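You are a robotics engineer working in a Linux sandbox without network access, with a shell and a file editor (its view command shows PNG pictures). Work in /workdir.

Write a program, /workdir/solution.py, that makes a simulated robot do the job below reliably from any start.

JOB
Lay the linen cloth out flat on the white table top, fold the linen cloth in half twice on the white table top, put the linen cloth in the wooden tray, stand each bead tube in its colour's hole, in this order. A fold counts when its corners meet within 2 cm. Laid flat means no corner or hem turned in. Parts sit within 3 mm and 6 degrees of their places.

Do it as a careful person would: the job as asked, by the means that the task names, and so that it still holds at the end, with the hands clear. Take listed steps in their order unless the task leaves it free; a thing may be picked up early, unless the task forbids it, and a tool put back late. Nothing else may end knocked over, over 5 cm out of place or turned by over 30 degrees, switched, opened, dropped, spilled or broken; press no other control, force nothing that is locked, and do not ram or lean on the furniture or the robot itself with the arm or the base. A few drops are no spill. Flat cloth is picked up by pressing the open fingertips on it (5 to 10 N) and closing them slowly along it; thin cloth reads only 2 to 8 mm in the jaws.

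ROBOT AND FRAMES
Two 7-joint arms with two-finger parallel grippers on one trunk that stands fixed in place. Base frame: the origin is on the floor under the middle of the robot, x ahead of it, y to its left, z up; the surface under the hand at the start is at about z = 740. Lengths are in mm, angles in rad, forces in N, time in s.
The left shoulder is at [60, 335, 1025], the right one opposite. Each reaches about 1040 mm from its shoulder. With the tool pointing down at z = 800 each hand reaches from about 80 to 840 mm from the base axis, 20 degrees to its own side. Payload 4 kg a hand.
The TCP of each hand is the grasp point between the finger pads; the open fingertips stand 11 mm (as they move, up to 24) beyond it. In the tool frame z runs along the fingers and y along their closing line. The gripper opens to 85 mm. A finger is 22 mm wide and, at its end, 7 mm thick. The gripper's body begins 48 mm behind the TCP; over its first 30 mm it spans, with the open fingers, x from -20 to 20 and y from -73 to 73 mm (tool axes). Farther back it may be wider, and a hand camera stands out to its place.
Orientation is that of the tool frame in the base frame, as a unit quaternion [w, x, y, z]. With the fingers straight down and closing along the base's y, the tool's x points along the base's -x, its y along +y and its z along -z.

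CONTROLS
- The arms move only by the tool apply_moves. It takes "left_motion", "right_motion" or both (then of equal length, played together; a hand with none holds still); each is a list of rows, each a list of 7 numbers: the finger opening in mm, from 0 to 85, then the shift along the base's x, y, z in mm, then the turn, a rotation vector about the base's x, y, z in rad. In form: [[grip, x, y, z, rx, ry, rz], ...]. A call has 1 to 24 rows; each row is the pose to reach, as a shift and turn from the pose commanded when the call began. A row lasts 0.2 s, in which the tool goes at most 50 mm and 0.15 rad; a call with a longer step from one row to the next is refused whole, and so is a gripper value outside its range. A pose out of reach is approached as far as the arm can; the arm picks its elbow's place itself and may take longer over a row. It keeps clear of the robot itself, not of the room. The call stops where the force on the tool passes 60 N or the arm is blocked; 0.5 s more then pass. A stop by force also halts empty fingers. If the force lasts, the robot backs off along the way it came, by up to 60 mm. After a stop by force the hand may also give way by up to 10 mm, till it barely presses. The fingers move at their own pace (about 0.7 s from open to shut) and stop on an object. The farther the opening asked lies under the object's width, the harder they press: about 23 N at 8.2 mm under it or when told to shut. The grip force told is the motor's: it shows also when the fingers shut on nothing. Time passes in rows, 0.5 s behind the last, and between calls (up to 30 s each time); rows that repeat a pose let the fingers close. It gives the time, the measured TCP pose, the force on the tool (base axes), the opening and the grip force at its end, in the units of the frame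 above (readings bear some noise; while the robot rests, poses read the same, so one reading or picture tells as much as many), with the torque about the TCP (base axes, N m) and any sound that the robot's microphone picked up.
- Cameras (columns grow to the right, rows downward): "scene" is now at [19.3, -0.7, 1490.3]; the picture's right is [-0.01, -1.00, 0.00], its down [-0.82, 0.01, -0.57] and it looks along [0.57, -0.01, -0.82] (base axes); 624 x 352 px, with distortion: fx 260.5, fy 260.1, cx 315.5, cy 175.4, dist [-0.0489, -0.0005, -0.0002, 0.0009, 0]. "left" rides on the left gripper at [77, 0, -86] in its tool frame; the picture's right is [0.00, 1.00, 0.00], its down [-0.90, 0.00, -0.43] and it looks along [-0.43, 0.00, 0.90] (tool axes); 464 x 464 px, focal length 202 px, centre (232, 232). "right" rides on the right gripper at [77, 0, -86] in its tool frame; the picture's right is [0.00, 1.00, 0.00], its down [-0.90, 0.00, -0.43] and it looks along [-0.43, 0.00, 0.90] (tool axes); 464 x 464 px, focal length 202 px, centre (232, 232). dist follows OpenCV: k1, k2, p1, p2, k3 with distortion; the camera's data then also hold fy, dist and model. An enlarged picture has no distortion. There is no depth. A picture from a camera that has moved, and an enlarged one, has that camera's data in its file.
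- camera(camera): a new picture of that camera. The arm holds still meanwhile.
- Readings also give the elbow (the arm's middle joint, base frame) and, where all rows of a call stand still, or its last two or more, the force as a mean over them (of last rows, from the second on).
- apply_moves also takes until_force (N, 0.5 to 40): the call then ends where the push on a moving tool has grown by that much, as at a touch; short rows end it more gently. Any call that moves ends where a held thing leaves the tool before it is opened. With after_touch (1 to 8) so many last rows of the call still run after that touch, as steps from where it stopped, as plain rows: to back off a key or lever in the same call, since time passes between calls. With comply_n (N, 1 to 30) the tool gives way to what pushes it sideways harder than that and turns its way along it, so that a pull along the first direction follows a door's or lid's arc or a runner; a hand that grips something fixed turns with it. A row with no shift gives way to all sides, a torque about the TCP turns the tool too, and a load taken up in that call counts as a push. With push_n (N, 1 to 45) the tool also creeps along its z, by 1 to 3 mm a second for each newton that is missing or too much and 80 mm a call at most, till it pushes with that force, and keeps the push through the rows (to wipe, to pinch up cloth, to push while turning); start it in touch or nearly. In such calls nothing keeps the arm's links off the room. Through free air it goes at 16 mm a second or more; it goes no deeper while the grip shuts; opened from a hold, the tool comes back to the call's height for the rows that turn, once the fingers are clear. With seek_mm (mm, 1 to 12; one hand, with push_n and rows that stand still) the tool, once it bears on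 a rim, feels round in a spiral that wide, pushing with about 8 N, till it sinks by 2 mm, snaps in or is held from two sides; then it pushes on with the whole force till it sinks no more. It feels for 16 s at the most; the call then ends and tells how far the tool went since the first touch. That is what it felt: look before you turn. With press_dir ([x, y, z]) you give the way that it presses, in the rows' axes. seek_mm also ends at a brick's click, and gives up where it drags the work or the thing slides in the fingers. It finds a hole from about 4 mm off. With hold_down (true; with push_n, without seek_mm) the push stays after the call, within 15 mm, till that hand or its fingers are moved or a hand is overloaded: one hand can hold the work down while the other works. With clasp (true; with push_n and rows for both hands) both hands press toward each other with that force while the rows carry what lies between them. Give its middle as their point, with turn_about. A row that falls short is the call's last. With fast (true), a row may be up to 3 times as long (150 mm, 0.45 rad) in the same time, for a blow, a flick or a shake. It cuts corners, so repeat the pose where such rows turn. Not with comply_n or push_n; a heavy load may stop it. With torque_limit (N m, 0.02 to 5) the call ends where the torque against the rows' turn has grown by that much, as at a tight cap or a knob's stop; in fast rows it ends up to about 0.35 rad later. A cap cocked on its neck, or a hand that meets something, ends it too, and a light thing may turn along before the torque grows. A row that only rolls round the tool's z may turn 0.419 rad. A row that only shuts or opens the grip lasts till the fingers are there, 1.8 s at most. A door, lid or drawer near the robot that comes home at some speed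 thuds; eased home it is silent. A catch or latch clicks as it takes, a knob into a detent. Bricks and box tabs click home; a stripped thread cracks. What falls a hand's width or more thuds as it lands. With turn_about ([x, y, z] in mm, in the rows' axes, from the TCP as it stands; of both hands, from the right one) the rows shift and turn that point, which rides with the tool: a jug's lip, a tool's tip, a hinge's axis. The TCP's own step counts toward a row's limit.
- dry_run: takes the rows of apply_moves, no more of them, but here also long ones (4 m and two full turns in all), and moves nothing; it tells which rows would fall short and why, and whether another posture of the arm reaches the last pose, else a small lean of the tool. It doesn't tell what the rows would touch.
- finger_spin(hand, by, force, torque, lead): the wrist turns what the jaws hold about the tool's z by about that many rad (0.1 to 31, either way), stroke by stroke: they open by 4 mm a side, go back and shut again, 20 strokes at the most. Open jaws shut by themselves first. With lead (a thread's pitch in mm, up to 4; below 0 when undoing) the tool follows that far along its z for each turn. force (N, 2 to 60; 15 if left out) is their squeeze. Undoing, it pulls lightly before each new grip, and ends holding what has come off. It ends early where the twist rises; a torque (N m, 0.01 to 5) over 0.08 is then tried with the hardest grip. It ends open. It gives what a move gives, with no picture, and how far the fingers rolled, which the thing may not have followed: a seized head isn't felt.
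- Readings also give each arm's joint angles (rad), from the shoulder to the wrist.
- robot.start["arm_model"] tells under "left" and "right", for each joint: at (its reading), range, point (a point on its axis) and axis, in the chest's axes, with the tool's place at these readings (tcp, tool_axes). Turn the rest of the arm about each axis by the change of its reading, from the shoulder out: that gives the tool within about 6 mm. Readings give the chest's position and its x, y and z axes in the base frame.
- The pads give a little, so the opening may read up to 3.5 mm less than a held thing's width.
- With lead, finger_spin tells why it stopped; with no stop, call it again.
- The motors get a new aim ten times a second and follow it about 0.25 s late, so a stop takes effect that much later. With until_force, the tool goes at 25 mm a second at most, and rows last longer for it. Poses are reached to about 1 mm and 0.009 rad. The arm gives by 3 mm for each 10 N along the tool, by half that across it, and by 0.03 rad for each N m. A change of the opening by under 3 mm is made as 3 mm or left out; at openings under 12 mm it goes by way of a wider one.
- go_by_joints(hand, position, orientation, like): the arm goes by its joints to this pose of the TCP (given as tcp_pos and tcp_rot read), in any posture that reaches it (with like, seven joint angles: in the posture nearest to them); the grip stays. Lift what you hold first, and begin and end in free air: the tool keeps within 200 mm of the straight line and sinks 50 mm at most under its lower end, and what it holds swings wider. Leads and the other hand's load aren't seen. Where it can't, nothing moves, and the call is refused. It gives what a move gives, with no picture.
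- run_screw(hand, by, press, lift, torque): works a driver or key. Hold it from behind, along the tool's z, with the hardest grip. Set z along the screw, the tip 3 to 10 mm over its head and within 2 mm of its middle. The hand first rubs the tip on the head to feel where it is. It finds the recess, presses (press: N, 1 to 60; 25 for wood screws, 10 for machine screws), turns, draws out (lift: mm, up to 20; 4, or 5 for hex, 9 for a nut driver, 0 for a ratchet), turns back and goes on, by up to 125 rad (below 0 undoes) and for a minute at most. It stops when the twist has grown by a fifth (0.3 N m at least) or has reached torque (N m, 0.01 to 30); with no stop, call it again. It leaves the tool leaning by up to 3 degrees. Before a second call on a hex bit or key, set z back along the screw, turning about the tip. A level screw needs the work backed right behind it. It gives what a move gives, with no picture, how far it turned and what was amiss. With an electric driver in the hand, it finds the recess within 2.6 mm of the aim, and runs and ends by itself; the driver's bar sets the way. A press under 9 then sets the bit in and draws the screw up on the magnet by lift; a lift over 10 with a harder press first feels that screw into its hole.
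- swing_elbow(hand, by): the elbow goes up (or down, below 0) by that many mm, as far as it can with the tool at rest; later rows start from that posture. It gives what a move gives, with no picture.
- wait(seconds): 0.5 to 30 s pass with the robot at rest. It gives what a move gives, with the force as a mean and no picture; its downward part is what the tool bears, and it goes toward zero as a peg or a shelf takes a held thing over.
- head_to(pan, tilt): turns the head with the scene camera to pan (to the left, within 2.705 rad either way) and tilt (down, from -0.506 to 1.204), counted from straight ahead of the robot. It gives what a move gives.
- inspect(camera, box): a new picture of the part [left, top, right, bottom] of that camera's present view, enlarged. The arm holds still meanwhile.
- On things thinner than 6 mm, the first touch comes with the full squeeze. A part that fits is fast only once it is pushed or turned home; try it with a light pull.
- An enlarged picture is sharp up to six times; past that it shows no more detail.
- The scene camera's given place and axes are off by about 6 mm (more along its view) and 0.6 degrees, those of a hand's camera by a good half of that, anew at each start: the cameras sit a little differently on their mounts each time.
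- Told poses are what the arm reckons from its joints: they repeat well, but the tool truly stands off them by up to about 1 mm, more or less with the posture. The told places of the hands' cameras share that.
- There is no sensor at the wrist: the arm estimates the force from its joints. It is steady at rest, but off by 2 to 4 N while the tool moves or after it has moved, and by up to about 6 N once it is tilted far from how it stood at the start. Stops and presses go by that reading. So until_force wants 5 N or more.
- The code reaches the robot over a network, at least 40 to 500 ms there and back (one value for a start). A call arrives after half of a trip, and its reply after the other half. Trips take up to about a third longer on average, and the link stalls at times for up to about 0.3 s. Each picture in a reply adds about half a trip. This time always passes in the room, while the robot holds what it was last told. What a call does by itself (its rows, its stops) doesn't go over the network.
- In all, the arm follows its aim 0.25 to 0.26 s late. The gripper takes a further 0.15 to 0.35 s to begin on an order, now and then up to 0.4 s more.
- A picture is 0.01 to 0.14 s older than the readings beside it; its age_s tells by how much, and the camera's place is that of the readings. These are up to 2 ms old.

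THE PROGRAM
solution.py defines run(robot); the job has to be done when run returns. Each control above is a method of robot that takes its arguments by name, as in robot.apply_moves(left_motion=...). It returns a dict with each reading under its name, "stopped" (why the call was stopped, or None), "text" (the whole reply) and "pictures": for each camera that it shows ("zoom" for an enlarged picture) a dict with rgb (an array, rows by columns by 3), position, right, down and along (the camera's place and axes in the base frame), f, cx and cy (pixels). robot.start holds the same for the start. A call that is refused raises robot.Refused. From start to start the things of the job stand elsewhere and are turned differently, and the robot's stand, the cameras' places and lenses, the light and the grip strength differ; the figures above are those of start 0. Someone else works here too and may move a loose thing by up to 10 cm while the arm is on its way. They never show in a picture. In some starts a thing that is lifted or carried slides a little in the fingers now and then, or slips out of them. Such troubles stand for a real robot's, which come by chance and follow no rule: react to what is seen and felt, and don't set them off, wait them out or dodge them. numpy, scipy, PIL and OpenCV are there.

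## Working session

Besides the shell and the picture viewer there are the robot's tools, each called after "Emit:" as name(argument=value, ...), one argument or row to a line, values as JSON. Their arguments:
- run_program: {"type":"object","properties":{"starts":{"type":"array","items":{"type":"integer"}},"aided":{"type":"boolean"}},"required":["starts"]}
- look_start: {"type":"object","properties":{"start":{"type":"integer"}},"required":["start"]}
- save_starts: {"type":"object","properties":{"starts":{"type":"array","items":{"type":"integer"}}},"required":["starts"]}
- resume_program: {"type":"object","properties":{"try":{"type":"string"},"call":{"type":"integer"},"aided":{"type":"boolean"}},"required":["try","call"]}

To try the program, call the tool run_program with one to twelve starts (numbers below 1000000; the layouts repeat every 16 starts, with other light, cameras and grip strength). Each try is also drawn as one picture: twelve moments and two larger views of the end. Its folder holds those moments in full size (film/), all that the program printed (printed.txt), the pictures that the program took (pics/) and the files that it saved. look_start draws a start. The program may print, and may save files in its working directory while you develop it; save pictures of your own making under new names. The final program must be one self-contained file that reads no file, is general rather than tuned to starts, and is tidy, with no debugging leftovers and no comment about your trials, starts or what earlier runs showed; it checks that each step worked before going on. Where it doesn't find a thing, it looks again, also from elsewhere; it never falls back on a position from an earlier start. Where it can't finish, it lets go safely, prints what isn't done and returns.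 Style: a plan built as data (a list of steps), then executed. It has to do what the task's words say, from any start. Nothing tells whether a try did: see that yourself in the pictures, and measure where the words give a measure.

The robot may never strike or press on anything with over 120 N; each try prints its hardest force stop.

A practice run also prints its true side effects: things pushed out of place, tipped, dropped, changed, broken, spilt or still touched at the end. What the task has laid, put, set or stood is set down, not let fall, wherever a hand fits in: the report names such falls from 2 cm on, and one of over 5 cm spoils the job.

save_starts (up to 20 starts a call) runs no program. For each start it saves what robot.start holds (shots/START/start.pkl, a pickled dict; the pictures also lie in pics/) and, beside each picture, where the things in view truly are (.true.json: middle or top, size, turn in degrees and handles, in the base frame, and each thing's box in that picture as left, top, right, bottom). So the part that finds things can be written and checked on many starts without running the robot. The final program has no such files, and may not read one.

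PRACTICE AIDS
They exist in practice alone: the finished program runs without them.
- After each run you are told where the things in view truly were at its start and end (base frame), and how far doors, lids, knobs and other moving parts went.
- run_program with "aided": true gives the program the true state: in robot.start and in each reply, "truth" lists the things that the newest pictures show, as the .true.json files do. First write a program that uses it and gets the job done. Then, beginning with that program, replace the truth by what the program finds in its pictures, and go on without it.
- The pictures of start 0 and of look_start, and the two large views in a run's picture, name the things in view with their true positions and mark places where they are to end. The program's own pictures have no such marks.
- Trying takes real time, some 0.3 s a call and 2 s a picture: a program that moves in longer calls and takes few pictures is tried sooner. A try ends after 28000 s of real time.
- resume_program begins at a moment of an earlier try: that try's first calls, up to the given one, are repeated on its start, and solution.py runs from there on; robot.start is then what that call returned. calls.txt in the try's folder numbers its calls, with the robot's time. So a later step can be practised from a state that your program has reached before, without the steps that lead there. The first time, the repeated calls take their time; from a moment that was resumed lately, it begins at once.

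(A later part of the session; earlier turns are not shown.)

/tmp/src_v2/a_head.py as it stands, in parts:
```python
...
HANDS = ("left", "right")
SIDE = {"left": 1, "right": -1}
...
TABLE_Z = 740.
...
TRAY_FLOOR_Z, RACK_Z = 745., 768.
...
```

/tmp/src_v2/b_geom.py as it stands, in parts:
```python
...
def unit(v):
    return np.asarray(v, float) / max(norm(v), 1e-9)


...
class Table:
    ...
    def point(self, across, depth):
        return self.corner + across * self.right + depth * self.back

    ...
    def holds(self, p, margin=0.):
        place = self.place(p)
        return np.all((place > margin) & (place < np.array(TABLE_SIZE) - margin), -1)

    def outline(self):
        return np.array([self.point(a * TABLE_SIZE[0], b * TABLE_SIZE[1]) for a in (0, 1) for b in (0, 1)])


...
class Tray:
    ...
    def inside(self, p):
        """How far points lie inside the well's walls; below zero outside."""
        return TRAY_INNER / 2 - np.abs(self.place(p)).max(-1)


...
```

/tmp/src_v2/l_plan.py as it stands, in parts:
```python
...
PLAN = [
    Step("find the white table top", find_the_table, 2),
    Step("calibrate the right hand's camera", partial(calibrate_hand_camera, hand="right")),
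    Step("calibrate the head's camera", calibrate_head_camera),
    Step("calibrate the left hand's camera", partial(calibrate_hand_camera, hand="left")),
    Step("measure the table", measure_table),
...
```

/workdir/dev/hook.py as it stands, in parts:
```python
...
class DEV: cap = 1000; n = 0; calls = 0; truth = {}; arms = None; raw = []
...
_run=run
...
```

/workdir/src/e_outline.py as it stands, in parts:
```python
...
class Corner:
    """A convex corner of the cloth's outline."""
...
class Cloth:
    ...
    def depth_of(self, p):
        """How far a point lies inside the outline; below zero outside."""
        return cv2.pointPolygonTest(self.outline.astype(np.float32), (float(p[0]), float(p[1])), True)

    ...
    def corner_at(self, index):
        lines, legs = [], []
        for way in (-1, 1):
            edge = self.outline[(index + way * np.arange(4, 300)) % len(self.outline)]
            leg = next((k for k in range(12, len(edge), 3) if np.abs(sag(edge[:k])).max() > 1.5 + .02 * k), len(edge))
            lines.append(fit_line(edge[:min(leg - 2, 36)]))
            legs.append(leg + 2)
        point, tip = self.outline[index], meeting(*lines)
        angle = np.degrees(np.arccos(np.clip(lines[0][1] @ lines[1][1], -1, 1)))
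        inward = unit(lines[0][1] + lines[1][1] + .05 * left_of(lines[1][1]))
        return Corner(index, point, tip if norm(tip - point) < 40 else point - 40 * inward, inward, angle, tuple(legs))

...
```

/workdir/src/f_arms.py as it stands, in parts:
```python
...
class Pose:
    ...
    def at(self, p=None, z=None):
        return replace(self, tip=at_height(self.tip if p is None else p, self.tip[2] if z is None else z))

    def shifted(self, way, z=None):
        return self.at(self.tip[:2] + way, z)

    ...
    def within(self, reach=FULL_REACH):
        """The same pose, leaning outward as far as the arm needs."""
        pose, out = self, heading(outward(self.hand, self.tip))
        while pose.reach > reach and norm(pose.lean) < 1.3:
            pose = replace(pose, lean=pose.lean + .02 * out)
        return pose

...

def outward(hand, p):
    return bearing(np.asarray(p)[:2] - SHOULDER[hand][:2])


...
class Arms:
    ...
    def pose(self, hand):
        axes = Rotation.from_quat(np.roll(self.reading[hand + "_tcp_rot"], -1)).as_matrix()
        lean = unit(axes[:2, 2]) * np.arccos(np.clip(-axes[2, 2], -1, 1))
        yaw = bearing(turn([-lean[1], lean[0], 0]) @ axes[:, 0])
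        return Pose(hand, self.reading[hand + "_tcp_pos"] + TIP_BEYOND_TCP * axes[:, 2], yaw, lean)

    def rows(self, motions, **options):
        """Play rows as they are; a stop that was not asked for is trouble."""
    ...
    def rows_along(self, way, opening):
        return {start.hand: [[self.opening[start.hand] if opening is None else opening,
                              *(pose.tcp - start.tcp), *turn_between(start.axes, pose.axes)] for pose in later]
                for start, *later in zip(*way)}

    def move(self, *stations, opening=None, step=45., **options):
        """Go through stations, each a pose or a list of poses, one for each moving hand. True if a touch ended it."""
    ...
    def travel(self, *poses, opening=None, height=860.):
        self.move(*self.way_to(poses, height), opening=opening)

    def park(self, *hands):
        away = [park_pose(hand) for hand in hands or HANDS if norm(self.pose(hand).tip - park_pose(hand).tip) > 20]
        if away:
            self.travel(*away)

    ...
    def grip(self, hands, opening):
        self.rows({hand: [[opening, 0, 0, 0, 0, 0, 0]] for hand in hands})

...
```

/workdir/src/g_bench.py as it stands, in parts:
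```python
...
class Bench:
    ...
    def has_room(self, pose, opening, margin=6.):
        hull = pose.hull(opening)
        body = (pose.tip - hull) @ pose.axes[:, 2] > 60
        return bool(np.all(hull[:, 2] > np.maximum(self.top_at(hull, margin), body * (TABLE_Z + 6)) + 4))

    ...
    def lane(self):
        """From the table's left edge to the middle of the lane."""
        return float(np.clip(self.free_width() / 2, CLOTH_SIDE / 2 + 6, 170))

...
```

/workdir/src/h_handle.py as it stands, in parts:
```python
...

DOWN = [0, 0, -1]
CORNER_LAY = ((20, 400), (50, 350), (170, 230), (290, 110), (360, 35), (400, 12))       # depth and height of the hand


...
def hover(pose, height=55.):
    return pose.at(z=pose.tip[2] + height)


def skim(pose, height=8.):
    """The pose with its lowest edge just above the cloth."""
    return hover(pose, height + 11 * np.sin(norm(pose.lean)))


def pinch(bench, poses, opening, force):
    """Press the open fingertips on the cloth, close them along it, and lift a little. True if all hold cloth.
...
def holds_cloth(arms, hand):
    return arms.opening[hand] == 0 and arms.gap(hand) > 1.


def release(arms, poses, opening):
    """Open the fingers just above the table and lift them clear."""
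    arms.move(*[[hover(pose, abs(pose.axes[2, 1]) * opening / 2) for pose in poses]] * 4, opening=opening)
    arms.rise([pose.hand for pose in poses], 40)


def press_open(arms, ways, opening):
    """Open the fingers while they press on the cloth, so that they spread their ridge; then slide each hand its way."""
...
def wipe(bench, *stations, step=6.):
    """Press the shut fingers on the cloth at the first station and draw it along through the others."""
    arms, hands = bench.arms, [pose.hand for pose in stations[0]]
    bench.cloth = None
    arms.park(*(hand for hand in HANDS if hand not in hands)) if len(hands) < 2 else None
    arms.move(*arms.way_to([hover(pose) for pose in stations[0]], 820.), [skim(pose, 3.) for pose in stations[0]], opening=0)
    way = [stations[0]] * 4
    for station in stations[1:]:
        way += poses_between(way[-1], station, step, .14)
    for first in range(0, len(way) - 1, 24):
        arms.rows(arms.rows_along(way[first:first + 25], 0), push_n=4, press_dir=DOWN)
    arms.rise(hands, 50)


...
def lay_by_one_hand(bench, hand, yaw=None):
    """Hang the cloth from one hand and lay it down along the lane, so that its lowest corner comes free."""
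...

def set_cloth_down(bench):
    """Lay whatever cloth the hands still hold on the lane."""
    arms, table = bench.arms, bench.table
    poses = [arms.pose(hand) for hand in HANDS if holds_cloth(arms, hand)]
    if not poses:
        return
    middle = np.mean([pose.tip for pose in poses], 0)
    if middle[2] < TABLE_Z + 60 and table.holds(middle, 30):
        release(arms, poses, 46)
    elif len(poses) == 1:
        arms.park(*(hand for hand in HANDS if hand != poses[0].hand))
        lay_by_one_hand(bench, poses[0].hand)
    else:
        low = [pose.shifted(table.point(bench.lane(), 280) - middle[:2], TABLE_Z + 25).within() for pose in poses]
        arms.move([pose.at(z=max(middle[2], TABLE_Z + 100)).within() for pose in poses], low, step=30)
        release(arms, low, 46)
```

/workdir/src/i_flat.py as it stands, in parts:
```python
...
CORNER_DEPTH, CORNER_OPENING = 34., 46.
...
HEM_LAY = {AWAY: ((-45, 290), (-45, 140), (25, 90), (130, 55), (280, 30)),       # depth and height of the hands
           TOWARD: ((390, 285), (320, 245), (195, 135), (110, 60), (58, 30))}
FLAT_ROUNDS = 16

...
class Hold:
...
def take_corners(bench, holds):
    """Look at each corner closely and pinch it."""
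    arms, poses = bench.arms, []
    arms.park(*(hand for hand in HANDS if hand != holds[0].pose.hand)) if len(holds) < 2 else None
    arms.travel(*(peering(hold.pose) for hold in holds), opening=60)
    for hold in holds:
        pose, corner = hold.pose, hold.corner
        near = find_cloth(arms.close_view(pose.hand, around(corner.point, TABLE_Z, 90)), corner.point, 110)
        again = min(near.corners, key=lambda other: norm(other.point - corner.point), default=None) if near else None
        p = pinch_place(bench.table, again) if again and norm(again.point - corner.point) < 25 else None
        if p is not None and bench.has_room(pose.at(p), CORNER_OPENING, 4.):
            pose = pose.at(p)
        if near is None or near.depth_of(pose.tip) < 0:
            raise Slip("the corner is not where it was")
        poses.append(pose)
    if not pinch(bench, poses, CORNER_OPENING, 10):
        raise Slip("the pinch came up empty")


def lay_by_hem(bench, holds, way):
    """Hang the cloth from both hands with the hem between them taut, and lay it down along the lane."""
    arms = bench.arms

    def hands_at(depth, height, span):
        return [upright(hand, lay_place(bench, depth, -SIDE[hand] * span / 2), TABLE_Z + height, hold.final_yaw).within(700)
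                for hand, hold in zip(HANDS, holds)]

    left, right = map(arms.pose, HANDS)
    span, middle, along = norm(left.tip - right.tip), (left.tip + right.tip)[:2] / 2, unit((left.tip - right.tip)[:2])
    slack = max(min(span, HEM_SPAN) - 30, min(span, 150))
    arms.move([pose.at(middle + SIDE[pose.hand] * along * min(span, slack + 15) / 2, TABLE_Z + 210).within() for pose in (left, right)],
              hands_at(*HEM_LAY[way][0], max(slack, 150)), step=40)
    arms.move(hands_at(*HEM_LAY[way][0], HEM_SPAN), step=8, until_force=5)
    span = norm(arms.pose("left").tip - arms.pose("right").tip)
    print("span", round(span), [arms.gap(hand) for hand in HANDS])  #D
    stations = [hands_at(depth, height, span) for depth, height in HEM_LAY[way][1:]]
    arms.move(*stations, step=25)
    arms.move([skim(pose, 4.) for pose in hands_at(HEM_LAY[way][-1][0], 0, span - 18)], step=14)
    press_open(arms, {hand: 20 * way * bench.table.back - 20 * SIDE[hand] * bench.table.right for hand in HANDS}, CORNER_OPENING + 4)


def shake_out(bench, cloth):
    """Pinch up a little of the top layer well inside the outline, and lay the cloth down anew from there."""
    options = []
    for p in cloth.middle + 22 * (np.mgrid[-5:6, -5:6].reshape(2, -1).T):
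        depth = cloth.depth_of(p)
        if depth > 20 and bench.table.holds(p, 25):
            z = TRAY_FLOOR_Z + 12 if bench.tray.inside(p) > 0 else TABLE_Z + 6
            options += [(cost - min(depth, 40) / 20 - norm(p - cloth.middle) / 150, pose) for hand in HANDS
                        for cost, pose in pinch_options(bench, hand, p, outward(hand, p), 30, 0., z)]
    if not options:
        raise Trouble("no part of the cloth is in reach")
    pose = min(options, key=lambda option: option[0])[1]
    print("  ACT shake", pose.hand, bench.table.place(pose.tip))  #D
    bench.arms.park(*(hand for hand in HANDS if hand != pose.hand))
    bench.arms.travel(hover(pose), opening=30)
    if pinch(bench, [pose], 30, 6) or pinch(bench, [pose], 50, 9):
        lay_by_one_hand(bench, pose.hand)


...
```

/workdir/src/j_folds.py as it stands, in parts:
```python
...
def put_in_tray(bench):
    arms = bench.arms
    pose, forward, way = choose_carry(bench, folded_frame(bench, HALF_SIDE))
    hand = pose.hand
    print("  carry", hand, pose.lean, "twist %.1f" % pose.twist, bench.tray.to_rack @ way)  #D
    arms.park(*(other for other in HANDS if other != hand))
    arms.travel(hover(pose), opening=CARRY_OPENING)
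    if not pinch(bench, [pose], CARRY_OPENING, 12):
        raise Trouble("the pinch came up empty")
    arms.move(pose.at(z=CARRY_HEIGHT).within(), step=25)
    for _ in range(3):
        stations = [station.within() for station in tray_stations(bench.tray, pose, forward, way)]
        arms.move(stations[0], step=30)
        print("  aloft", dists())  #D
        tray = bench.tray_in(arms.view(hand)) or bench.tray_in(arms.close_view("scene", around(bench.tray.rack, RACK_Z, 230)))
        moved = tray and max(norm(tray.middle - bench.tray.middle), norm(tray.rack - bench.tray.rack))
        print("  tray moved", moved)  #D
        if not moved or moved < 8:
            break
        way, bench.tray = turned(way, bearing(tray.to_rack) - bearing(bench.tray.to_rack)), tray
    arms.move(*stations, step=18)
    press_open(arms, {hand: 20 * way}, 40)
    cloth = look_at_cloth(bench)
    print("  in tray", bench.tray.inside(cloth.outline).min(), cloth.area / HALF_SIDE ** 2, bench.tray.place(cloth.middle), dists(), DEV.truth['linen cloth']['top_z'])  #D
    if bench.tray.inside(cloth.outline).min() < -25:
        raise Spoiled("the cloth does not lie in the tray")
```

```bash
cd /workdir; cp -r src /tmp/src_v3; python3 - <<'E'
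import re
def sub(f,a,b,n=1):
    s=open(f).read(); assert s.count(a)>=1,(f,a); open(f,'w').write(s.replace(a,b) if n==0 else s.replace(a,b,n))
h='src/h_handle.py'
sub(h,'''DOWN = [0, 0, -1]
''','''DOWN = [0, 0, -1]
WIPE_OPENING = 1.       # an opening of 0 is kept for holding cloth
''')
sub(h,"[skim(pose, 3.) for pose in stations[0]], opening=0)","[skim(pose, 3.) for pose in stations[0]], opening=WIPE_OPENING)")
sub(h,"arms.rows(arms.rows_along(way[first:first + 25], 0), push_n=4, press_dir=DOWN)","arms.rows(arms.rows_along(way[first:first + 25], None), push_n=4, press_dir=DOWN)")
s=open(h).read(); i=s.index('def set_cloth_down')
s=s[:i]+'''def set_cloth_down(bench):
    """Lay whatever cloth the hands may still hold on the lane; even shut jaws that read empty can hold some."""
    arms, table = bench.arms, bench.table
    poses = [arms.pose(hand) for hand in HANDS if arms.opening[hand] == 0]
    if not poses:
        return
    middle = np.mean([pose.tip for pose in poses], 0)
    holders = [pose.hand for pose in poses if holds_cloth(arms, pose.hand)]
    if middle[2] < TABLE_Z + 60 and table.holds(middle, 10):
        release(arms, poses, 46)
    elif len(holders) == 1 or len(poses) == 1:
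        hand = (holders or [poses[0].hand])[0]
        arms.grip([other_hand(hand)], 46)
        arms.park(other_hand(hand))
        lay_by_one_hand(bench, hand)
    else:
        low = [pose.shifted(table.point(bench.lane(), 280) - middle[:2], TABLE_Z + 25).within() for pose in poses]
        arms.move([pose.at(z=max(middle[2], TABLE_Z + 100)).within() for pose in poses], low, step=30)
        release(arms, low, 46)


'''
s=s.replace("arms.park(*(hand for hand in HANDS if hand not in hands)) if len(hands) < 2 else None","if len(hands) == 1:\n        arms.park(other_hand(hands[0]))")
open(h,'w').write(s)
sub('src/f_arms.py','''def outward(hand, p):''','''def other_hand(hand):
    return HANDS[hand == "left"]


def outward(hand, p):''')
f='src/i_flat.py'
sub(f,"arms.park(*(hand for hand in HANDS if hand != holds[0].pose.hand)) if len(holds) < 2 else None","if len(holds) == 1:\n        arms.park(other_hand(holds[0].pose.hand))")
sub(f,"bench.arms.park(*(hand for hand in HANDS if hand != pose.hand))","bench.arms.park(other_hand(pose.hand))")
sub('src/j_folds.py',"arms.park(*(other for other in HANDS if other != hand))","arms.park(other_hand(hand))")
sub(f,"FLAT_ROUNDS = 16","FLAT_ROUNDS = 24")
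sub(f,'''    arms.move([skim(pose, 4.) for pose in hands_at(HEM_LAY[way][-1][0], 0, span - 18)], step=14)
    press_open(arms, {hand: 20 * way * bench.table.back - 20 * SIDE[hand] * bench.table.right for hand in HANDS}, CORNER_OPENING + 4)
''','''    landed = hands_at(HEM_LAY[way][-1][0], 0, span - 18)
    arms.move([skim(pose, 4.) for pose in landed], step=14)
    press_open(arms, {pose.hand: outward_slide(bench, pose, way) for pose in landed}, CORNER_OPENING + 4)


def outward_slide(bench, pose, way):
    """The slide that draws a laid corner on and out, as far out as there is room."""
    slides = [20 * way * bench.table.back - out * SIDE[pose.hand] * bench.table.right for out in (20, 15, 10, 5, 0)]
    return next((slide for slide in slides if bench.has_room(pose.shifted(slide), CORNER_OPENING + 4, 3.)), slides[-1])
''')
sub(f,"z = TRAY_FLOOR_Z + 12 if bench.tray.inside(p) > 0 else TABLE_Z + 6","z = TRAY_FLOOR_Z + 4 if bench.tray.inside(p) > 0 else TABLE_Z + 1")
sub(f,"if pinch(bench, [pose], 30, 6) or pinch(bench, [pose], 50, 9):\n        lay_by_one_hand(bench, pose.hand)","if pinch(bench, [pose], 36, 8) or pinch(bench, [pose], 50, 11):\n        lay_by_one_hand(bench, pose.hand)\n    else:\n        release(bench.arms, [hover(pose, 12)], 46)")
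sub(f,"outward(hand, p), 30, 0., z)","outward(hand, p), 50, 0., z)")
sub(f,"bench.arms.travel(hover(pose), opening=30)","bench.arms.travel(hover(pose), opening=36)")
sub('src/e_outline.py','''        return Corner(index, point''','''        if angle < 55:
            inward = unit(self.outline[(index + np.array([-55, 55])) % len(self.outline)].mean(0) - point)
        return Corner(index, point''')
sub(f,"near.depth_of(pose.tip) < 0:","near.depth_of(pose.tip) < -6:")
E
cat > /tmp/exp.py <<'E'
def exp(robot):
    DEV.cap=640
    del PLAN[9:13]
    _run(robot)
E
sh dev/mk.sh; python3 dev/plan_test.py 2>&1 | tail -5
```

```text
 [216.7 327.2]
 [-28.3 277.6]] [[ 21.   30.2]
 [296.6  44.2]
 [282.6 319.8]
 [  7.  305.8]]
```

Emit:
run_program(
  starts=[16,17,18,19,20,21,22,24,26,28,29,30],
  aided=true,
)

```text
start 16: the program ran to its end; ended at 644 s after 254 calls; force stops 0; side effects: none; picture: runs/044_start16/film.png
truly, at the start (base frame, mm): linen cloth middle [776.0, 144.0, 757.0], its own corners [[784.0, 238.0, 745.0], [760.0, 166.0, 742.0], [674.0, 103.0, 766.0], [895.0, 91.0, 741.0]], 34% lying open; white table top top [704.0, -35.0, 740.0], turned -135.0 degrees; wooden tray top [579.0, -111.0, 745.0], turned 63.0 degrees; wooden tray middle [556.0, -100.0, 754.0], turned 63.0 degrees; bead tube middle [415.0, 43.0, 768.0], turned 97.0 degrees; bead tube middle [368.0, -20.0, 768.0], turned 110.0 degrees; bead tube middle [479.0, -244.0, 768.0], turned -166.0 degrees; bead tube middle [319.0, -70.0, 768.0], turned -160.0 degrees
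truly, at the end (base frame, mm): linen cloth middle [710.0, 220.0, 743.0], its own corners [[724.0, 33.0, 752.0], [882.0, 248.0, 746.0], [720.0, 398.0, 748.0], [519.0, 210.0, 742.0]], 91% lying open; white table top top [704.0, -35.0, 740.0], turned -135.0 degrees; wooden tray top [579.0, -111.0, 745.0], turned 63.0 degrees; wooden tray middle [556.0, -100.0, 754.0], turned 63.0 degrees; bead tube middle [415.0, 43.0, 768.0], turned 97.0 degrees; bead tube middle [368.0, -20.0, 768.0], turned 110.0 degrees; bead tube middle [479.0, -244.0, 768.0], turned -166.0 degrees; bead tube middle [319.0, -70.0, 768.0], turned -160.0 degrees; cone holder middle [906.0, 392.0, 774.0], turned -135.0 degrees; tension disc middle [951.0, 347.0, 762.0], turned -135.0 degrees

start 17: the program ran to its end; ended at 641 s after 280 calls; force stops 0; side effects: kit cloth is still touched; picture: runs/044_start17/film.png
truly, at the start (base frame, mm): linen cloth middle [546.0, 195.0, 757.0], its own corners [[469.0, 286.0, 776.0], [521.0, 196.0, 741.0], [511.0, 145.0, 741.0], [631.0, 279.0, 741.0]], 31% lying open; white table top top [672.0, 23.0, 740.0], turned -90.0 degrees; wooden tray top [472.0, -67.0, 745.0], turned -164.0 degrees; wooden tray middle [479.0, -91.0, 754.0], turned -164.0 degrees; bead tube middle [706.0, -60.0, 768.0], turned 85.0 degrees; bead tube middle [492.0, -275.0, 768.0], turned 18.0 degrees; bead tube middle [686.0, -180.0, 768.0], turned 179.0 degrees; bead tube middle [652.0, 47.0, 768.0], turned -178.0 degrees; cone holder middle [513.0, 468.0, 774.0], turned -90.0 degrees; tension disc middle [577.0, 468.0, 762.0], turned -90.0 degrees; violet cord cone middle [693.0, 468.0, 813.0], turned -90.0 degrees; tension weight middle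 [629.0, 468.0, 759.0], turned -90.0 degrees
truly, at the end (base frame, mm): linen cloth middle [553.0, 199.0, 742.0], its own corners [[418.0, 63.0, 741.0], [689.0, 62.0, 743.0], [690.0, 334.0, 744.0], [421.0, 334.0, 741.0]], 99% lying open; white table top top [672.0, 23.0, 740.0], turned -90.0 degrees; wooden tray top [472.0, -67.0, 745.0], turned -164.0 degrees; wooden tray middle [479.0, -91.0, 754.0], turned -164.0 degrees; bead tube middle [706.0, -60.0, 768.0], turned 85.0 degrees; bead tube middle [492.0, -275.0, 768.0], turned 18.0 degrees; bead tube middle [686.0, -180.0, 768.0], turned 179.0 degrees; bead tube middle [644.0, -33.0, 768.0], turned 177.0 degrees; tension weight middle [629.0, 468.0, 759.0], turned -90.0 degrees; violet cord cone middle [693.0, 468.0, 813.0], turned -90.0 degrees; tension disc middle [577.0, 468.0, 762.0], turned -90.0 degrees; spooler parts board middle [605.0, 508.0, 757.0], turned -90.0 degrees; cone holder middle [513.0, 468.0, 774.0], turned -90.0 degrees; guide arm middle [604.0, 548.0, 765.0], turned -90.0 degrees; guide mast middle [695.0, 548.0, 835.0], turned -90.0 degrees; tension disc middle [511.0, 548.0, 762.0], turned -90.0 degrees

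start 18: the program ran to its end; ended at 643 s after 272 calls; force stops 0; side effects: none; picture: runs/044_start18/film.png
truly, at the start (base frame, mm): linen cloth middle [778.0, 224.0, 760.0], its own corners [[786.0, 315.0, 766.0], [762.0, 252.0, 742.0], [696.0, 223.0, 741.0], [881.0, 178.0, 741.0]], 27% lying open; white table top top [704.0, 36.0, 740.0], turned -135.0 degrees; wooden tray top [524.0, 110.0, 745.0], turned -128.0 degrees; wooden tray middle [544.0, 94.0, 754.0], turned -128.0 degrees; bead tube middle [563.0, -163.0, 768.0], turned 13.0 degrees; bead tube middle [432.0, -120.0, 768.0], turned -120.0 degrees; bead tube middle [692.0, -201.0, 768.0], turned -168.0 degrees; bead tube middle [744.0, -130.0, 768.0], turned 69.0 degrees
truly, at the end (base frame, mm): linen cloth middle [746.0, 244.0, 742.0], its own corners [[939.0, 247.0, 741.0], [744.0, 434.0, 746.0], [555.0, 239.0, 748.0], [756.0, 79.0, 748.0]], 97% lying open; white table top top [704.0, 36.0, 740.0], turned -135.0 degrees; wooden tray top [519.0, 103.0, 745.0], turned -128.0 degrees; wooden tray middle [539.0, 87.0, 754.0], turned -128.0 degrees; bead tube middle [563.0, -163.0, 768.0], turned 13.0 degrees; bead tube middle [432.0, -120.0, 768.0], turned -120.0 degrees; bead tube middle [692.0, -201.0, 768.0], turned -168.0 degrees; bead tube middle [744.0, -130.0, 768.0], turned 69.0 degrees; door middle [298.0, -864.0, 999.0], turned to 0.0 degrees (shut 0.0, open 100.0)
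truly, parts that move: door turns from 0 (shut) to 100 (open) degrees: 0 at the start, 0 to 0 on the way, 0 at the end

start 19: the program ran to its end; ended at 422 s after 153 calls; force stops 0; side effects: none; picture: runs/044_start19/film.png
truly, at the start (base frame, mm): linen cloth middle [661.0, 131.0, 759.0], its own corners [[594.0, 188.0, 759.0], [635.0, 125.0, 741.0], [608.0, 78.0, 741.0], [745.0, 173.0, 741.0]], 23% lying open; white table top top [723.0, -27.0, 740.0], turned -90.0 degrees; wooden tray top [730.0, -102.0, 745.0], turned 121.0 degrees; wooden tray middle [708.0, -115.0, 754.0], turned 121.0 degrees; bead tube middle [702.0, -291.0, 768.0], turned 14.0 degrees; bead tube middle [521.0, -319.0, 768.0], turned 145.0 degrees; bead tube middle [752.0, -297.0, 768.0], turned 27.0 degrees; bead tube middle [510.0, -213.0, 768.0], turned 26.0 degrees; cone holder middle [563.0, 418.0, 774.0], turned -90.0 degrees
truly, at the end (base frame, mm): linen cloth middle [734.0, -113.0, 752.0], its own corners [[647.0, -94.0, 751.0], [647.0, -96.0, 746.0], [651.0, -85.0, 746.0], [653.0, -83.0, 746.0]], 24% lying open; white table top top [723.0, -27.0, 740.0], turned -90.0 degrees; wooden tray top [730.0, -102.0, 745.0], turned 121.0 degrees; wooden tray middle [708.0, -115.0, 754.0], turned 121.0 degrees; bead tube middle [702.0, -291.0, 768.0], turned 14.0 degrees; bead tube middle [521.0, -319.0, 768.0], turned 145.0 degrees; bead tube middle [752.0, -297.0, 768.0], turned 27.0 degrees; bead tube middle [510.0, -213.0, 768.0], turned 26.0 degrees; tension disc middle [561.0, 498.0, 762.0], turned -90.0 degrees; cone holder middle [563.0, 418.0, 774.0], turned -90.0 degrees; tension disc middle [627.0, 418.0, 762.0], turned -90.0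 degrees; guide arm middle [654.0, 498.0, 765.0], turned -90.0 degrees; spooler parts board middle [655.0, 458.0, 757.0], turned -90.0 degrees; tension weight middle [679.0, 418.0, 759.0], turned -90.0 degrees

start 20: the program ran to its end; ended at 645 s after 254 calls; force stops 0; side effects: none; picture: runs/044_start20/film.png
truly, at the start (base frame, mm): linen cloth middle [567.0, 162.0, 760.0], its own corners [[488.0, 203.0, 762.0], [552.0, 154.0, 741.0], [514.0, 107.0, 741.0], [656.0, 209.0, 741.0]], 23% lying open; white table top top [672.0, 23.0, 740.0], turned -90.0 degrees; wooden tray top [670.0, -54.0, 745.0], turned 165.0 degrees; wooden tray middle [663.0, -78.0, 754.0], turned 165.0 degrees; bead tube middle [460.0, -34.0, 768.0], turned -60.0 degrees; bead tube middle [493.0, -203.0, 768.0], turned -27.0 degrees; bead tube middle [737.0, -282.0, 768.0], turned -27.0 degrees; bead tube middle [562.0, -262.0, 768.0], turned 70.0 degrees; cone holder middle [513.0, 468.0, 774.0], turned -90.0 degrees; tension disc middle [577.0, 468.0, 762.0], turned -90.0 degrees; violet cord cone middle [693.0, 468.0, 813.0], turned -90.0 degrees; tension weight middle [629.0, 468.0, 759.0], turned -90.0 degrees; spooler parts board middle [605.0, 508.0, 757.0], turned -90.0 degrees; tension disc middle [511.0, 548.0, 762.0], turned -90.0 degrees; guide mast middle [695.0, 548.0, 835.0], turned -90.0 degrees; guide arm middle [604.0, 548.0, 765.0], turned -90.0 degrees
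truly, at the end (base frame, mm): linen cloth middle [505.0, 217.0, 742.0], its own corners [[634.0, 357.0, 749.0], [596.0, 123.0, 742.0], [375.0, 80.0, 748.0], [369.0, 348.0, 741.0]], 93% lying open; wooden tray middle [663.0, -78.0, 754.0], turned 165.0 degrees; bead tube middle [460.0, -34.0, 768.0], turned -60.0 degrees; bead tube middle [493.0, -203.0, 768.0], turned -27.0 degrees; bead tube middle [737.0, -282.0, 768.0], turned -27.0 degrees; tension disc middle [577.0, 468.0, 762.0], turned -90.0 degrees; cone holder middle [513.0, 468.0, 774.0], turned -90.0 degrees; tension weight middle [629.0, 468.0, 759.0], turned -90.0 degrees; violet cord cone middle [693.0, 468.0, 813.0], turned -90.0 degrees; spooler parts board middle [605.0, 508.0, 757.0], turned -90.0 degrees; tension disc middle [511.0, 548.0, 762.0], turned -90.0 degrees; guide arm middle [604.0, 548.0, 765.0], turned -90.0 degrees

start 21: the program ran to its end; ended at 642 s after 266 calls; force stops 0; side effects: kit cloth is still touched; picture: runs/044_start21/film.png
truly, at the start (base frame, mm): linen cloth middle [796.0, 151.0, 758.0], its own corners [[816.0, 271.0, 760.0], [774.0, 167.0, 742.0], [711.0, 125.0, 741.0], [886.0, 130.0, 741.0]], 26% lying open; white table top top [704.0, -35.0, 740.0], turned -135.0 degrees; wooden tray top [706.0, -141.0, 745.0], turned 50.0 degrees; wooden tray middle [687.0, -125.0, 754.0], turned 50.0 degrees; bead tube middle [440.0, 8.0, 768.0], turned 75.0 degrees; bead tube middle [355.0, -72.0, 768.0], turned 60.0 degrees; bead tube middle [391.0, 32.0, 768.0], turned 27.0 degrees; bead tube middle [482.0, -46.0, 768.0], turned -118.0 degrees
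truly, at the end (base frame, mm): linen cloth middle [769.0, 185.0, 744.0], its own corners [[586.0, 220.0, 746.0], [753.0, 9.0, 751.0], [956.0, 173.0, 746.0], [714.0, 261.0, 742.0]], 80% lying open; white table top top [704.0, -35.0, 740.0], turned -135.0 degrees; wooden tray top [705.0, -143.0, 745.0], turned 50.0 degrees; wooden tray middle [686.0, -127.0, 754.0], turned 50.0 degrees; bead tube middle [440.0, 8.0, 768.0], turned 75.0 degrees; bead tube middle [355.0, -72.0, 768.0], turned 60.0 degrees; bead tube middle [391.0, 32.0, 768.0], turned 27.0 degrees; bead tube middle [482.0, -46.0, 768.0], turned -118.0 degrees; tension disc middle [951.0, 347.0, 762.0], turned -135.0 degrees; spooler parts board middle [999.0, 355.0, 757.0], turned -135.0 degrees; cone holder middle [906.0, 392.0, 774.0], turned -135.0 degrees

start 22: the program ran to its end; ended at 567 s after 234 calls; force stops 0; side effects: none; picture: runs/044_start22/film.png
truly, at the start (base frame, mm): linen cloth middle [598.0, 176.0, 760.0], its own corners [[524.0, 236.0, 767.0], [574.0, 170.0, 743.0], [555.0, 97.0, 741.0], [676.0, 229.0, 741.0]], 23% lying open; white table top top [722.0, 23.0, 740.0], turned -90.0 degrees; wooden tray top [685.0, -103.0, 745.0], turned -87.0 degrees; wooden tray middle [710.0, -102.0, 754.0], turned -87.0 degrees; bead tube middle [778.0, -258.0, 768.0], turned -147.0 degrees; bead tube middle [500.0, -199.0, 768.0], turned 26.0 degrees; bead tube middle [712.0, -270.0, 768.0], turned -119.0 degrees; bead tube middle [520.0, -245.0, 768.0], turned 97.0 degrees; cone holder middle [563.0, 468.0, 774.0], turned -90.0 degrees; tension disc middle [627.0, 468.0, 762.0], turned -90.0 degrees
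truly, at the end (base frame, mm): linen cloth middle [514.0, 199.0, 742.0], its own corners [[453.0, 340.0, 741.0], [448.0, 66.0, 750.0], [456.0, 65.0, 755.0], [451.0, 332.0, 742.0]], 52% lying open; white table top top [722.0, 23.0, 740.0], turned -90.0 degrees; wooden tray top [685.0, -103.0, 745.0], turned -87.0 degrees; wooden tray middle [710.0, -102.0, 754.0], turned -87.0 degrees; bead tube middle [778.0, -258.0, 768.0], turned -147.0 degrees; bead tube middle [500.0, -199.0, 768.0], turned 26.0 degrees; bead tube middle [712.0, -270.0, 768.0], turned -119.0 degrees; bead tube middle [520.0, -245.0, 768.0], turned 97.0 degrees; cone holder middle [563.0, 468.0, 774.0], turned -90.0 degrees; tension disc middle [561.0, 548.0, 762.0], turned -90.0 degrees; tension disc middle [627.0, 468.0, 762.0], turned -90.0 degrees; guide arm middle [654.0, 548.0, 765.0], turned -90.0 degrees; spooler parts board middle [655.0, 508.0, 757.0], turned -90.0 degrees; tension weight middle [679.0, 468.0, 759.0], turned -90.0 degrees

start 24: the program ran to its end; ended at 621 s after 263 calls; force stops 0; side effects: none; picture: runs/044_start24/film.png
truly, at the start (base frame, mm): linen cloth middle [585.0, 263.0, 759.0], its own corners [[524.0, 332.0, 750.0], [550.0, 265.0, 742.0], [529.0, 218.0, 743.0], [678.0, 305.0, 741.0]], 27% lying open; white table top top [722.0, 73.0, 740.0], turned -90.0 degrees; wooden tray top [590.0, -43.0, 745.0], turned -23.0 degrees; wooden tray middle [600.0, -20.0, 754.0], turned -23.0 degrees; bead tube middle [572.0, -241.0, 768.0], turned 160.0 degrees; bead tube middle [497.0, -204.0, 768.0], turned -141.0 degrees; bead tube middle [716.0, -207.0, 768.0], turned -158.0 degrees; bead tube middle [428.0, -192.0, 768.0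], turned 74.0 degrees; cone holder middle [563.0, 518.0, 774.0], turned -90.0 degrees; tension disc middle [627.0, 518.0, 762.0], turned -90.0 degrees; tension weight middle [679.0, 518.0, 759.0], turned -90.0 degrees; violet cord cone middle [743.0, 518.0, 813.0], turned -90.0 degrees
truly, at the end (base frame, mm): linen cloth middle [515.0, 267.0, 743.0], its own corners [[453.0, 403.0, 746.0], [452.0, 134.0, 753.0], [453.0, 135.0, 748.0], [455.0, 405.0, 742.0]], 47% lying open; white table top top [722.0, 73.0, 740.0], turned -90.0 degrees; wooden tray top [590.0, -43.0, 745.0], turned -23.0 degrees; wooden tray middle [600.0, -20.0, 754.0], turned -23.0 degrees; bead tube middle [572.0, -241.0, 768.0], turned 160.0 degrees; bead tube middle [497.0, -204.0, 768.0], turned -141.0 degrees; bead tube middle [716.0, -207.0, 768.0], turned -158.0 degrees; bead tube middle [428.0, -192.0, 768.0], turned 74.0 degrees; cone holder middle [563.0, 518.0, 774.0], turned -90.0 degrees; tension disc middle [561.0, 598.0, 762.0], turned -90.0 degrees; tension disc middle [627.0, 518.0, 762.0], turned -90.0 degrees; guide arm middle [654.0, 598.0, 765.0], turned -90.0 degrees; spooler parts board middle [655.0, 558.0, 757.0], turned -90.0 degrees; tension weight middle [679.0, 518.0, 759.0], turned -90.0 degrees

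start 26: the program ran to its end; ended at 641 s after 260 calls; force stops 0; side effects: none; picture: runs/044_start26/film.png
truly, at the start (base frame, mm): linen cloth middle [604.0, 204.0, 757.0], its own corners [[540.0, 278.0, 748.0], [564.0, 204.0, 742.0], [576.0, 160.0, 750.0], [706.0, 233.0, 741.0]], 29% lying open; white table top top [672.0, 23.0, 740.0], turned -90.0 degrees; wooden tray top [716.0, -61.0, 745.0], turned 75.0 degrees; wooden tray middle [692.0, -55.0, 754.0], turned 75.0 degrees; bead tube middle [459.0, -109.0, 768.0], turned -103.0 degrees; bead tube middle [460.0, -243.0, 768.0], turned 63.0 degrees; bead tube middle [595.0, -246.0, 768.0], turned -107.0 degrees; bead tube middle [418.0, -44.0, 768.0], turned 67.0 degrees; cone holder middle [513.0, 468.0, 774.0], turned -90.0 degrees; tension disc middle [577.0, 468.0, 762.0], turned -90.0 degrees
truly, at the end (base frame, mm): linen cloth middle [466.0, 214.0, 743.0], its own corners [[407.0, 74.0, 741.0], [408.0, 344.0, 751.0], [401.0, 346.0, 753.0], [404.0, 85.0, 741.0]], 46% lying open; white table top top [672.0, 23.0, 740.0], turned -90.0 degrees; wooden tray top [716.0, -61.0, 745.0], turned 75.0 degrees; wooden tray middle [692.0, -55.0, 754.0], turned 75.0 degrees; bead tube middle [459.0, -109.0, 768.0], turned -103.0 degrees; bead tube middle [460.0, -243.0, 768.0], turned 63.0 degrees; bead tube middle [595.0, -246.0, 768.0], turned -107.0 degrees; bead tube middle [418.0, -44.0, 768.0], turned 67.0 degrees; cone holder middle [513.0, 468.0, 774.0], turned -90.0 degrees; tension disc middle [577.0, 468.0, 762.0], turned -90.0 degrees; tension weight middle [629.0, 468.0, 759.0], turned -90.0 degrees; violet cord cone middle [693.0, 468.0, 813.0], turned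 -90.0 degrees; spooler parts board middle [605.0, 508.0, 757.0], turned -90.0 degrees; tension disc middle [511.0, 548.0, 762.0], turned -90.0 degrees; guide arm middle [604.0, 548.0, 765.0], turned -90.0 degrees; guide mast middle [695.0, 548.0, 835.0], turned -90.0 degrees

start 28: the program ran to its end; ended at 641 s after 276 calls; force stops 0; side effects: kit cloth is still touched; picture: runs/044_start28/film.png
truly, at the start (base frame, mm): linen cloth middle [606.0, 96.0, 757.0], its own corners [[546.0, 201.0, 741.0], [580.0, 91.0, 741.0], [572.0, 19.0, 741.0], [670.0, 156.0, 741.0]], 28% lying open; white table top top [673.0, -77.0, 740.0], turned -90.0 degrees; wooden tray top [502.0, -189.0, 745.0], turned -87.0 degrees; wooden tray middle [527.0, -188.0, 754.0], turned -87.0 degrees; bead tube middle [482.0, -351.0, 768.0], turned -8.0 degrees; bead tube middle [419.0, -380.0, 768.0], turned 35.0 degrees; bead tube middle [584.0, -345.0, 768.0], turned -92.0 degrees; bead tube middle [655.0, -383.0, 768.0], turned -34.0 degrees
truly, at the end (base frame, mm): linen cloth middle [623.0, 87.0, 755.0], its own corners [[620.0, -45.0, 785.0], [606.0, 98.0, 740.0], [645.0, 251.0, 741.0], [509.0, 55.0, 758.0]], 35% lying open; white table top top [673.0, -77.0, 740.0], turned -90.0 degrees; wooden tray top [502.0, -189.0, 745.0], turned -87.0 degrees; wooden tray middle [527.0, -188.0, 754.0], turned -87.0 degrees; bead tube middle [655.0, -383.0, 768.0], turned -34.0 degrees; cone holder middle [513.0, 368.0, 774.0], turned -90.0 degrees; tension disc middle [577.0, 368.0, 762.0], turned -90.0 degrees; tension weight middle [629.0, 368.0, 759.0], turned -90.0 degrees; violet cord cone middle [693.0, 368.0, 813.0], turned -90.0 degrees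; spooler parts board middle [605.0, 408.0, 757.0], turned -90.0 degrees; tension disc middle [511.0, 448.0, 762.0], turned -90.0 degrees; guide arm middle [604.0, 448.0, 765.0], turned -90.0 degrees; guide mast middle [695.0, 448.0, 835.0], turned -90.0 degrees

start 29: the program ran to its end; ended at 386 s after 154 calls; force stops 0; side effects: none; picture: runs/044_start29/film.png
truly, at the start (base frame, mm): linen cloth middle [705.0, 270.0, 759.0], its own corners [[651.0, 339.0, 750.0], [668.0, 269.0, 743.0], [636.0, 232.0, 741.0], [800.0, 291.0, 741.0]], 24% lying open; white table top top [704.0, 36.0, 740.0], turned -135.0 degrees; wooden tray top [435.0, 55.0, 745.0], turned -52.0 degrees; wooden tray middle [455.0, 70.0, 754.0], turned -52.0 degrees; bead tube middle [355.0, -55.0, 768.0], turned 62.0 degrees; bead tube middle [680.0, 91.0, 768.0], turned 96.0 degrees; bead tube middle [544.0, -165.0, 768.0], turned -112.0 degrees; bead tube middle [597.0, -134.0, 768.0], turned -138.0 degrees
truly, at the end (base frame, mm): linen cloth middle [440.0, 41.0, 751.0], its own corners [[351.0, 22.0, 765.0], [355.0, 43.0, 746.0], [353.0, 61.0, 746.0], [353.0, 62.0, 749.0]], 25% lying open; white table top top [704.0, 36.0, 740.0], turned -135.0 degrees; wooden tray top [435.0, 55.0, 745.0], turned -52.0 degrees; wooden tray middle [455.0, 70.0, 754.0], turned -52.0 degrees; bead tube middle [355.0, -55.0, 768.0], turned 62.0 degrees; bead tube middle [637.0, 23.0, 768.0], turned 94.0 degrees; bead tube middle [544.0, -165.0, 768.0], turned -112.0 degrees; bead tube middle [597.0, -134.0, 768.0], turned -138.0 degrees; door middle [298.0, -864.0, 999.0], turned to 0.0 degrees (shut 0.0, open 100.0)
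truly, parts that move: door turns from 0 (shut) to 100 (open) degrees: 0 at the start, 0 to 0 on the way, 0 at the end

start 30: the program ran to its end; ended at 645 s after 254 calls; force stops 0; side effects: none; picture: runs/044_start30/film.png
truly, at the start (base frame, mm): linen cloth middle [570.0, 117.0, 758.0], its own corners [[493.0, 165.0, 757.0], [534.0, 122.0, 741.0], [550.0, 56.0, 754.0], [650.0, 192.0, 741.0]], 24% lying open; white table top top [673.0, -77.0, 740.0], turned -90.0 degrees; wooden tray top [655.0, -142.0, 745.0], turned -175.0 degrees; wooden tray middle [657.0, -166.0, 754.0], turned -175.0 degrees; bead tube middle [440.0, -317.0, 768.0], turned 3.0 degrees; bead tube middle [694.0, -344.0, 768.0], turned -85.0 degrees; bead tube middle [525.0, -322.0, 768.0], turned 91.0 degrees; bead tube middle [586.0, -379.0, 768.0], turned -142.0 degrees; cone holder middle [513.0, 368.0, 774.0], turned -90.0 degrees
truly, at the end (base frame, mm): linen cloth middle [470.0, 84.0, 743.0], its own corners [[431.0, -61.0, 741.0], [386.0, 208.0, 741.0], [385.0, 210.0, 741.0], [423.0, -55.0, 743.0]], 49% lying open; white table top top [673.0, -77.0, 740.0], turned -90.0 degrees; wooden tray top [655.0, -142.0, 745.0], turned -175.0 degrees; wooden tray middle [657.0, -166.0, 754.0], turned -175.0 degrees; bead tube middle [440.0, -317.0, 768.0], turned 3.0 degrees; bead tube middle [694.0, -344.0, 768.0], turned -85.0 degrees; bead tube middle [525.0, -322.0, 768.0], turned 91.0 degrees; bead tube middle [586.0, -379.0, 768.0], turned -142.0 degrees; cone holder middle [513.0, 368.0, 774.0], turned -90.0 degrees; tension disc middle [577.0, 368.0, 762.0], turned -90.0 degrees; tension weight middle [629.0, 368.0, 759.0], turned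 -90.0 degrees; violet cord cone middle [693.0, 368.0, 813.0], turned -90.0 degrees; spooler parts board middle [605.0, 408.0, 757.0], turned -90.0 degrees; tension disc middle [511.0, 448.0, 762.0], turned -90.0 degrees; guide arm middle [604.0, 448.0, 765.0], turned -90.0 degrees; guide mast middle [695.0, 448.0, 835.0], turned -90.0 degrees
```

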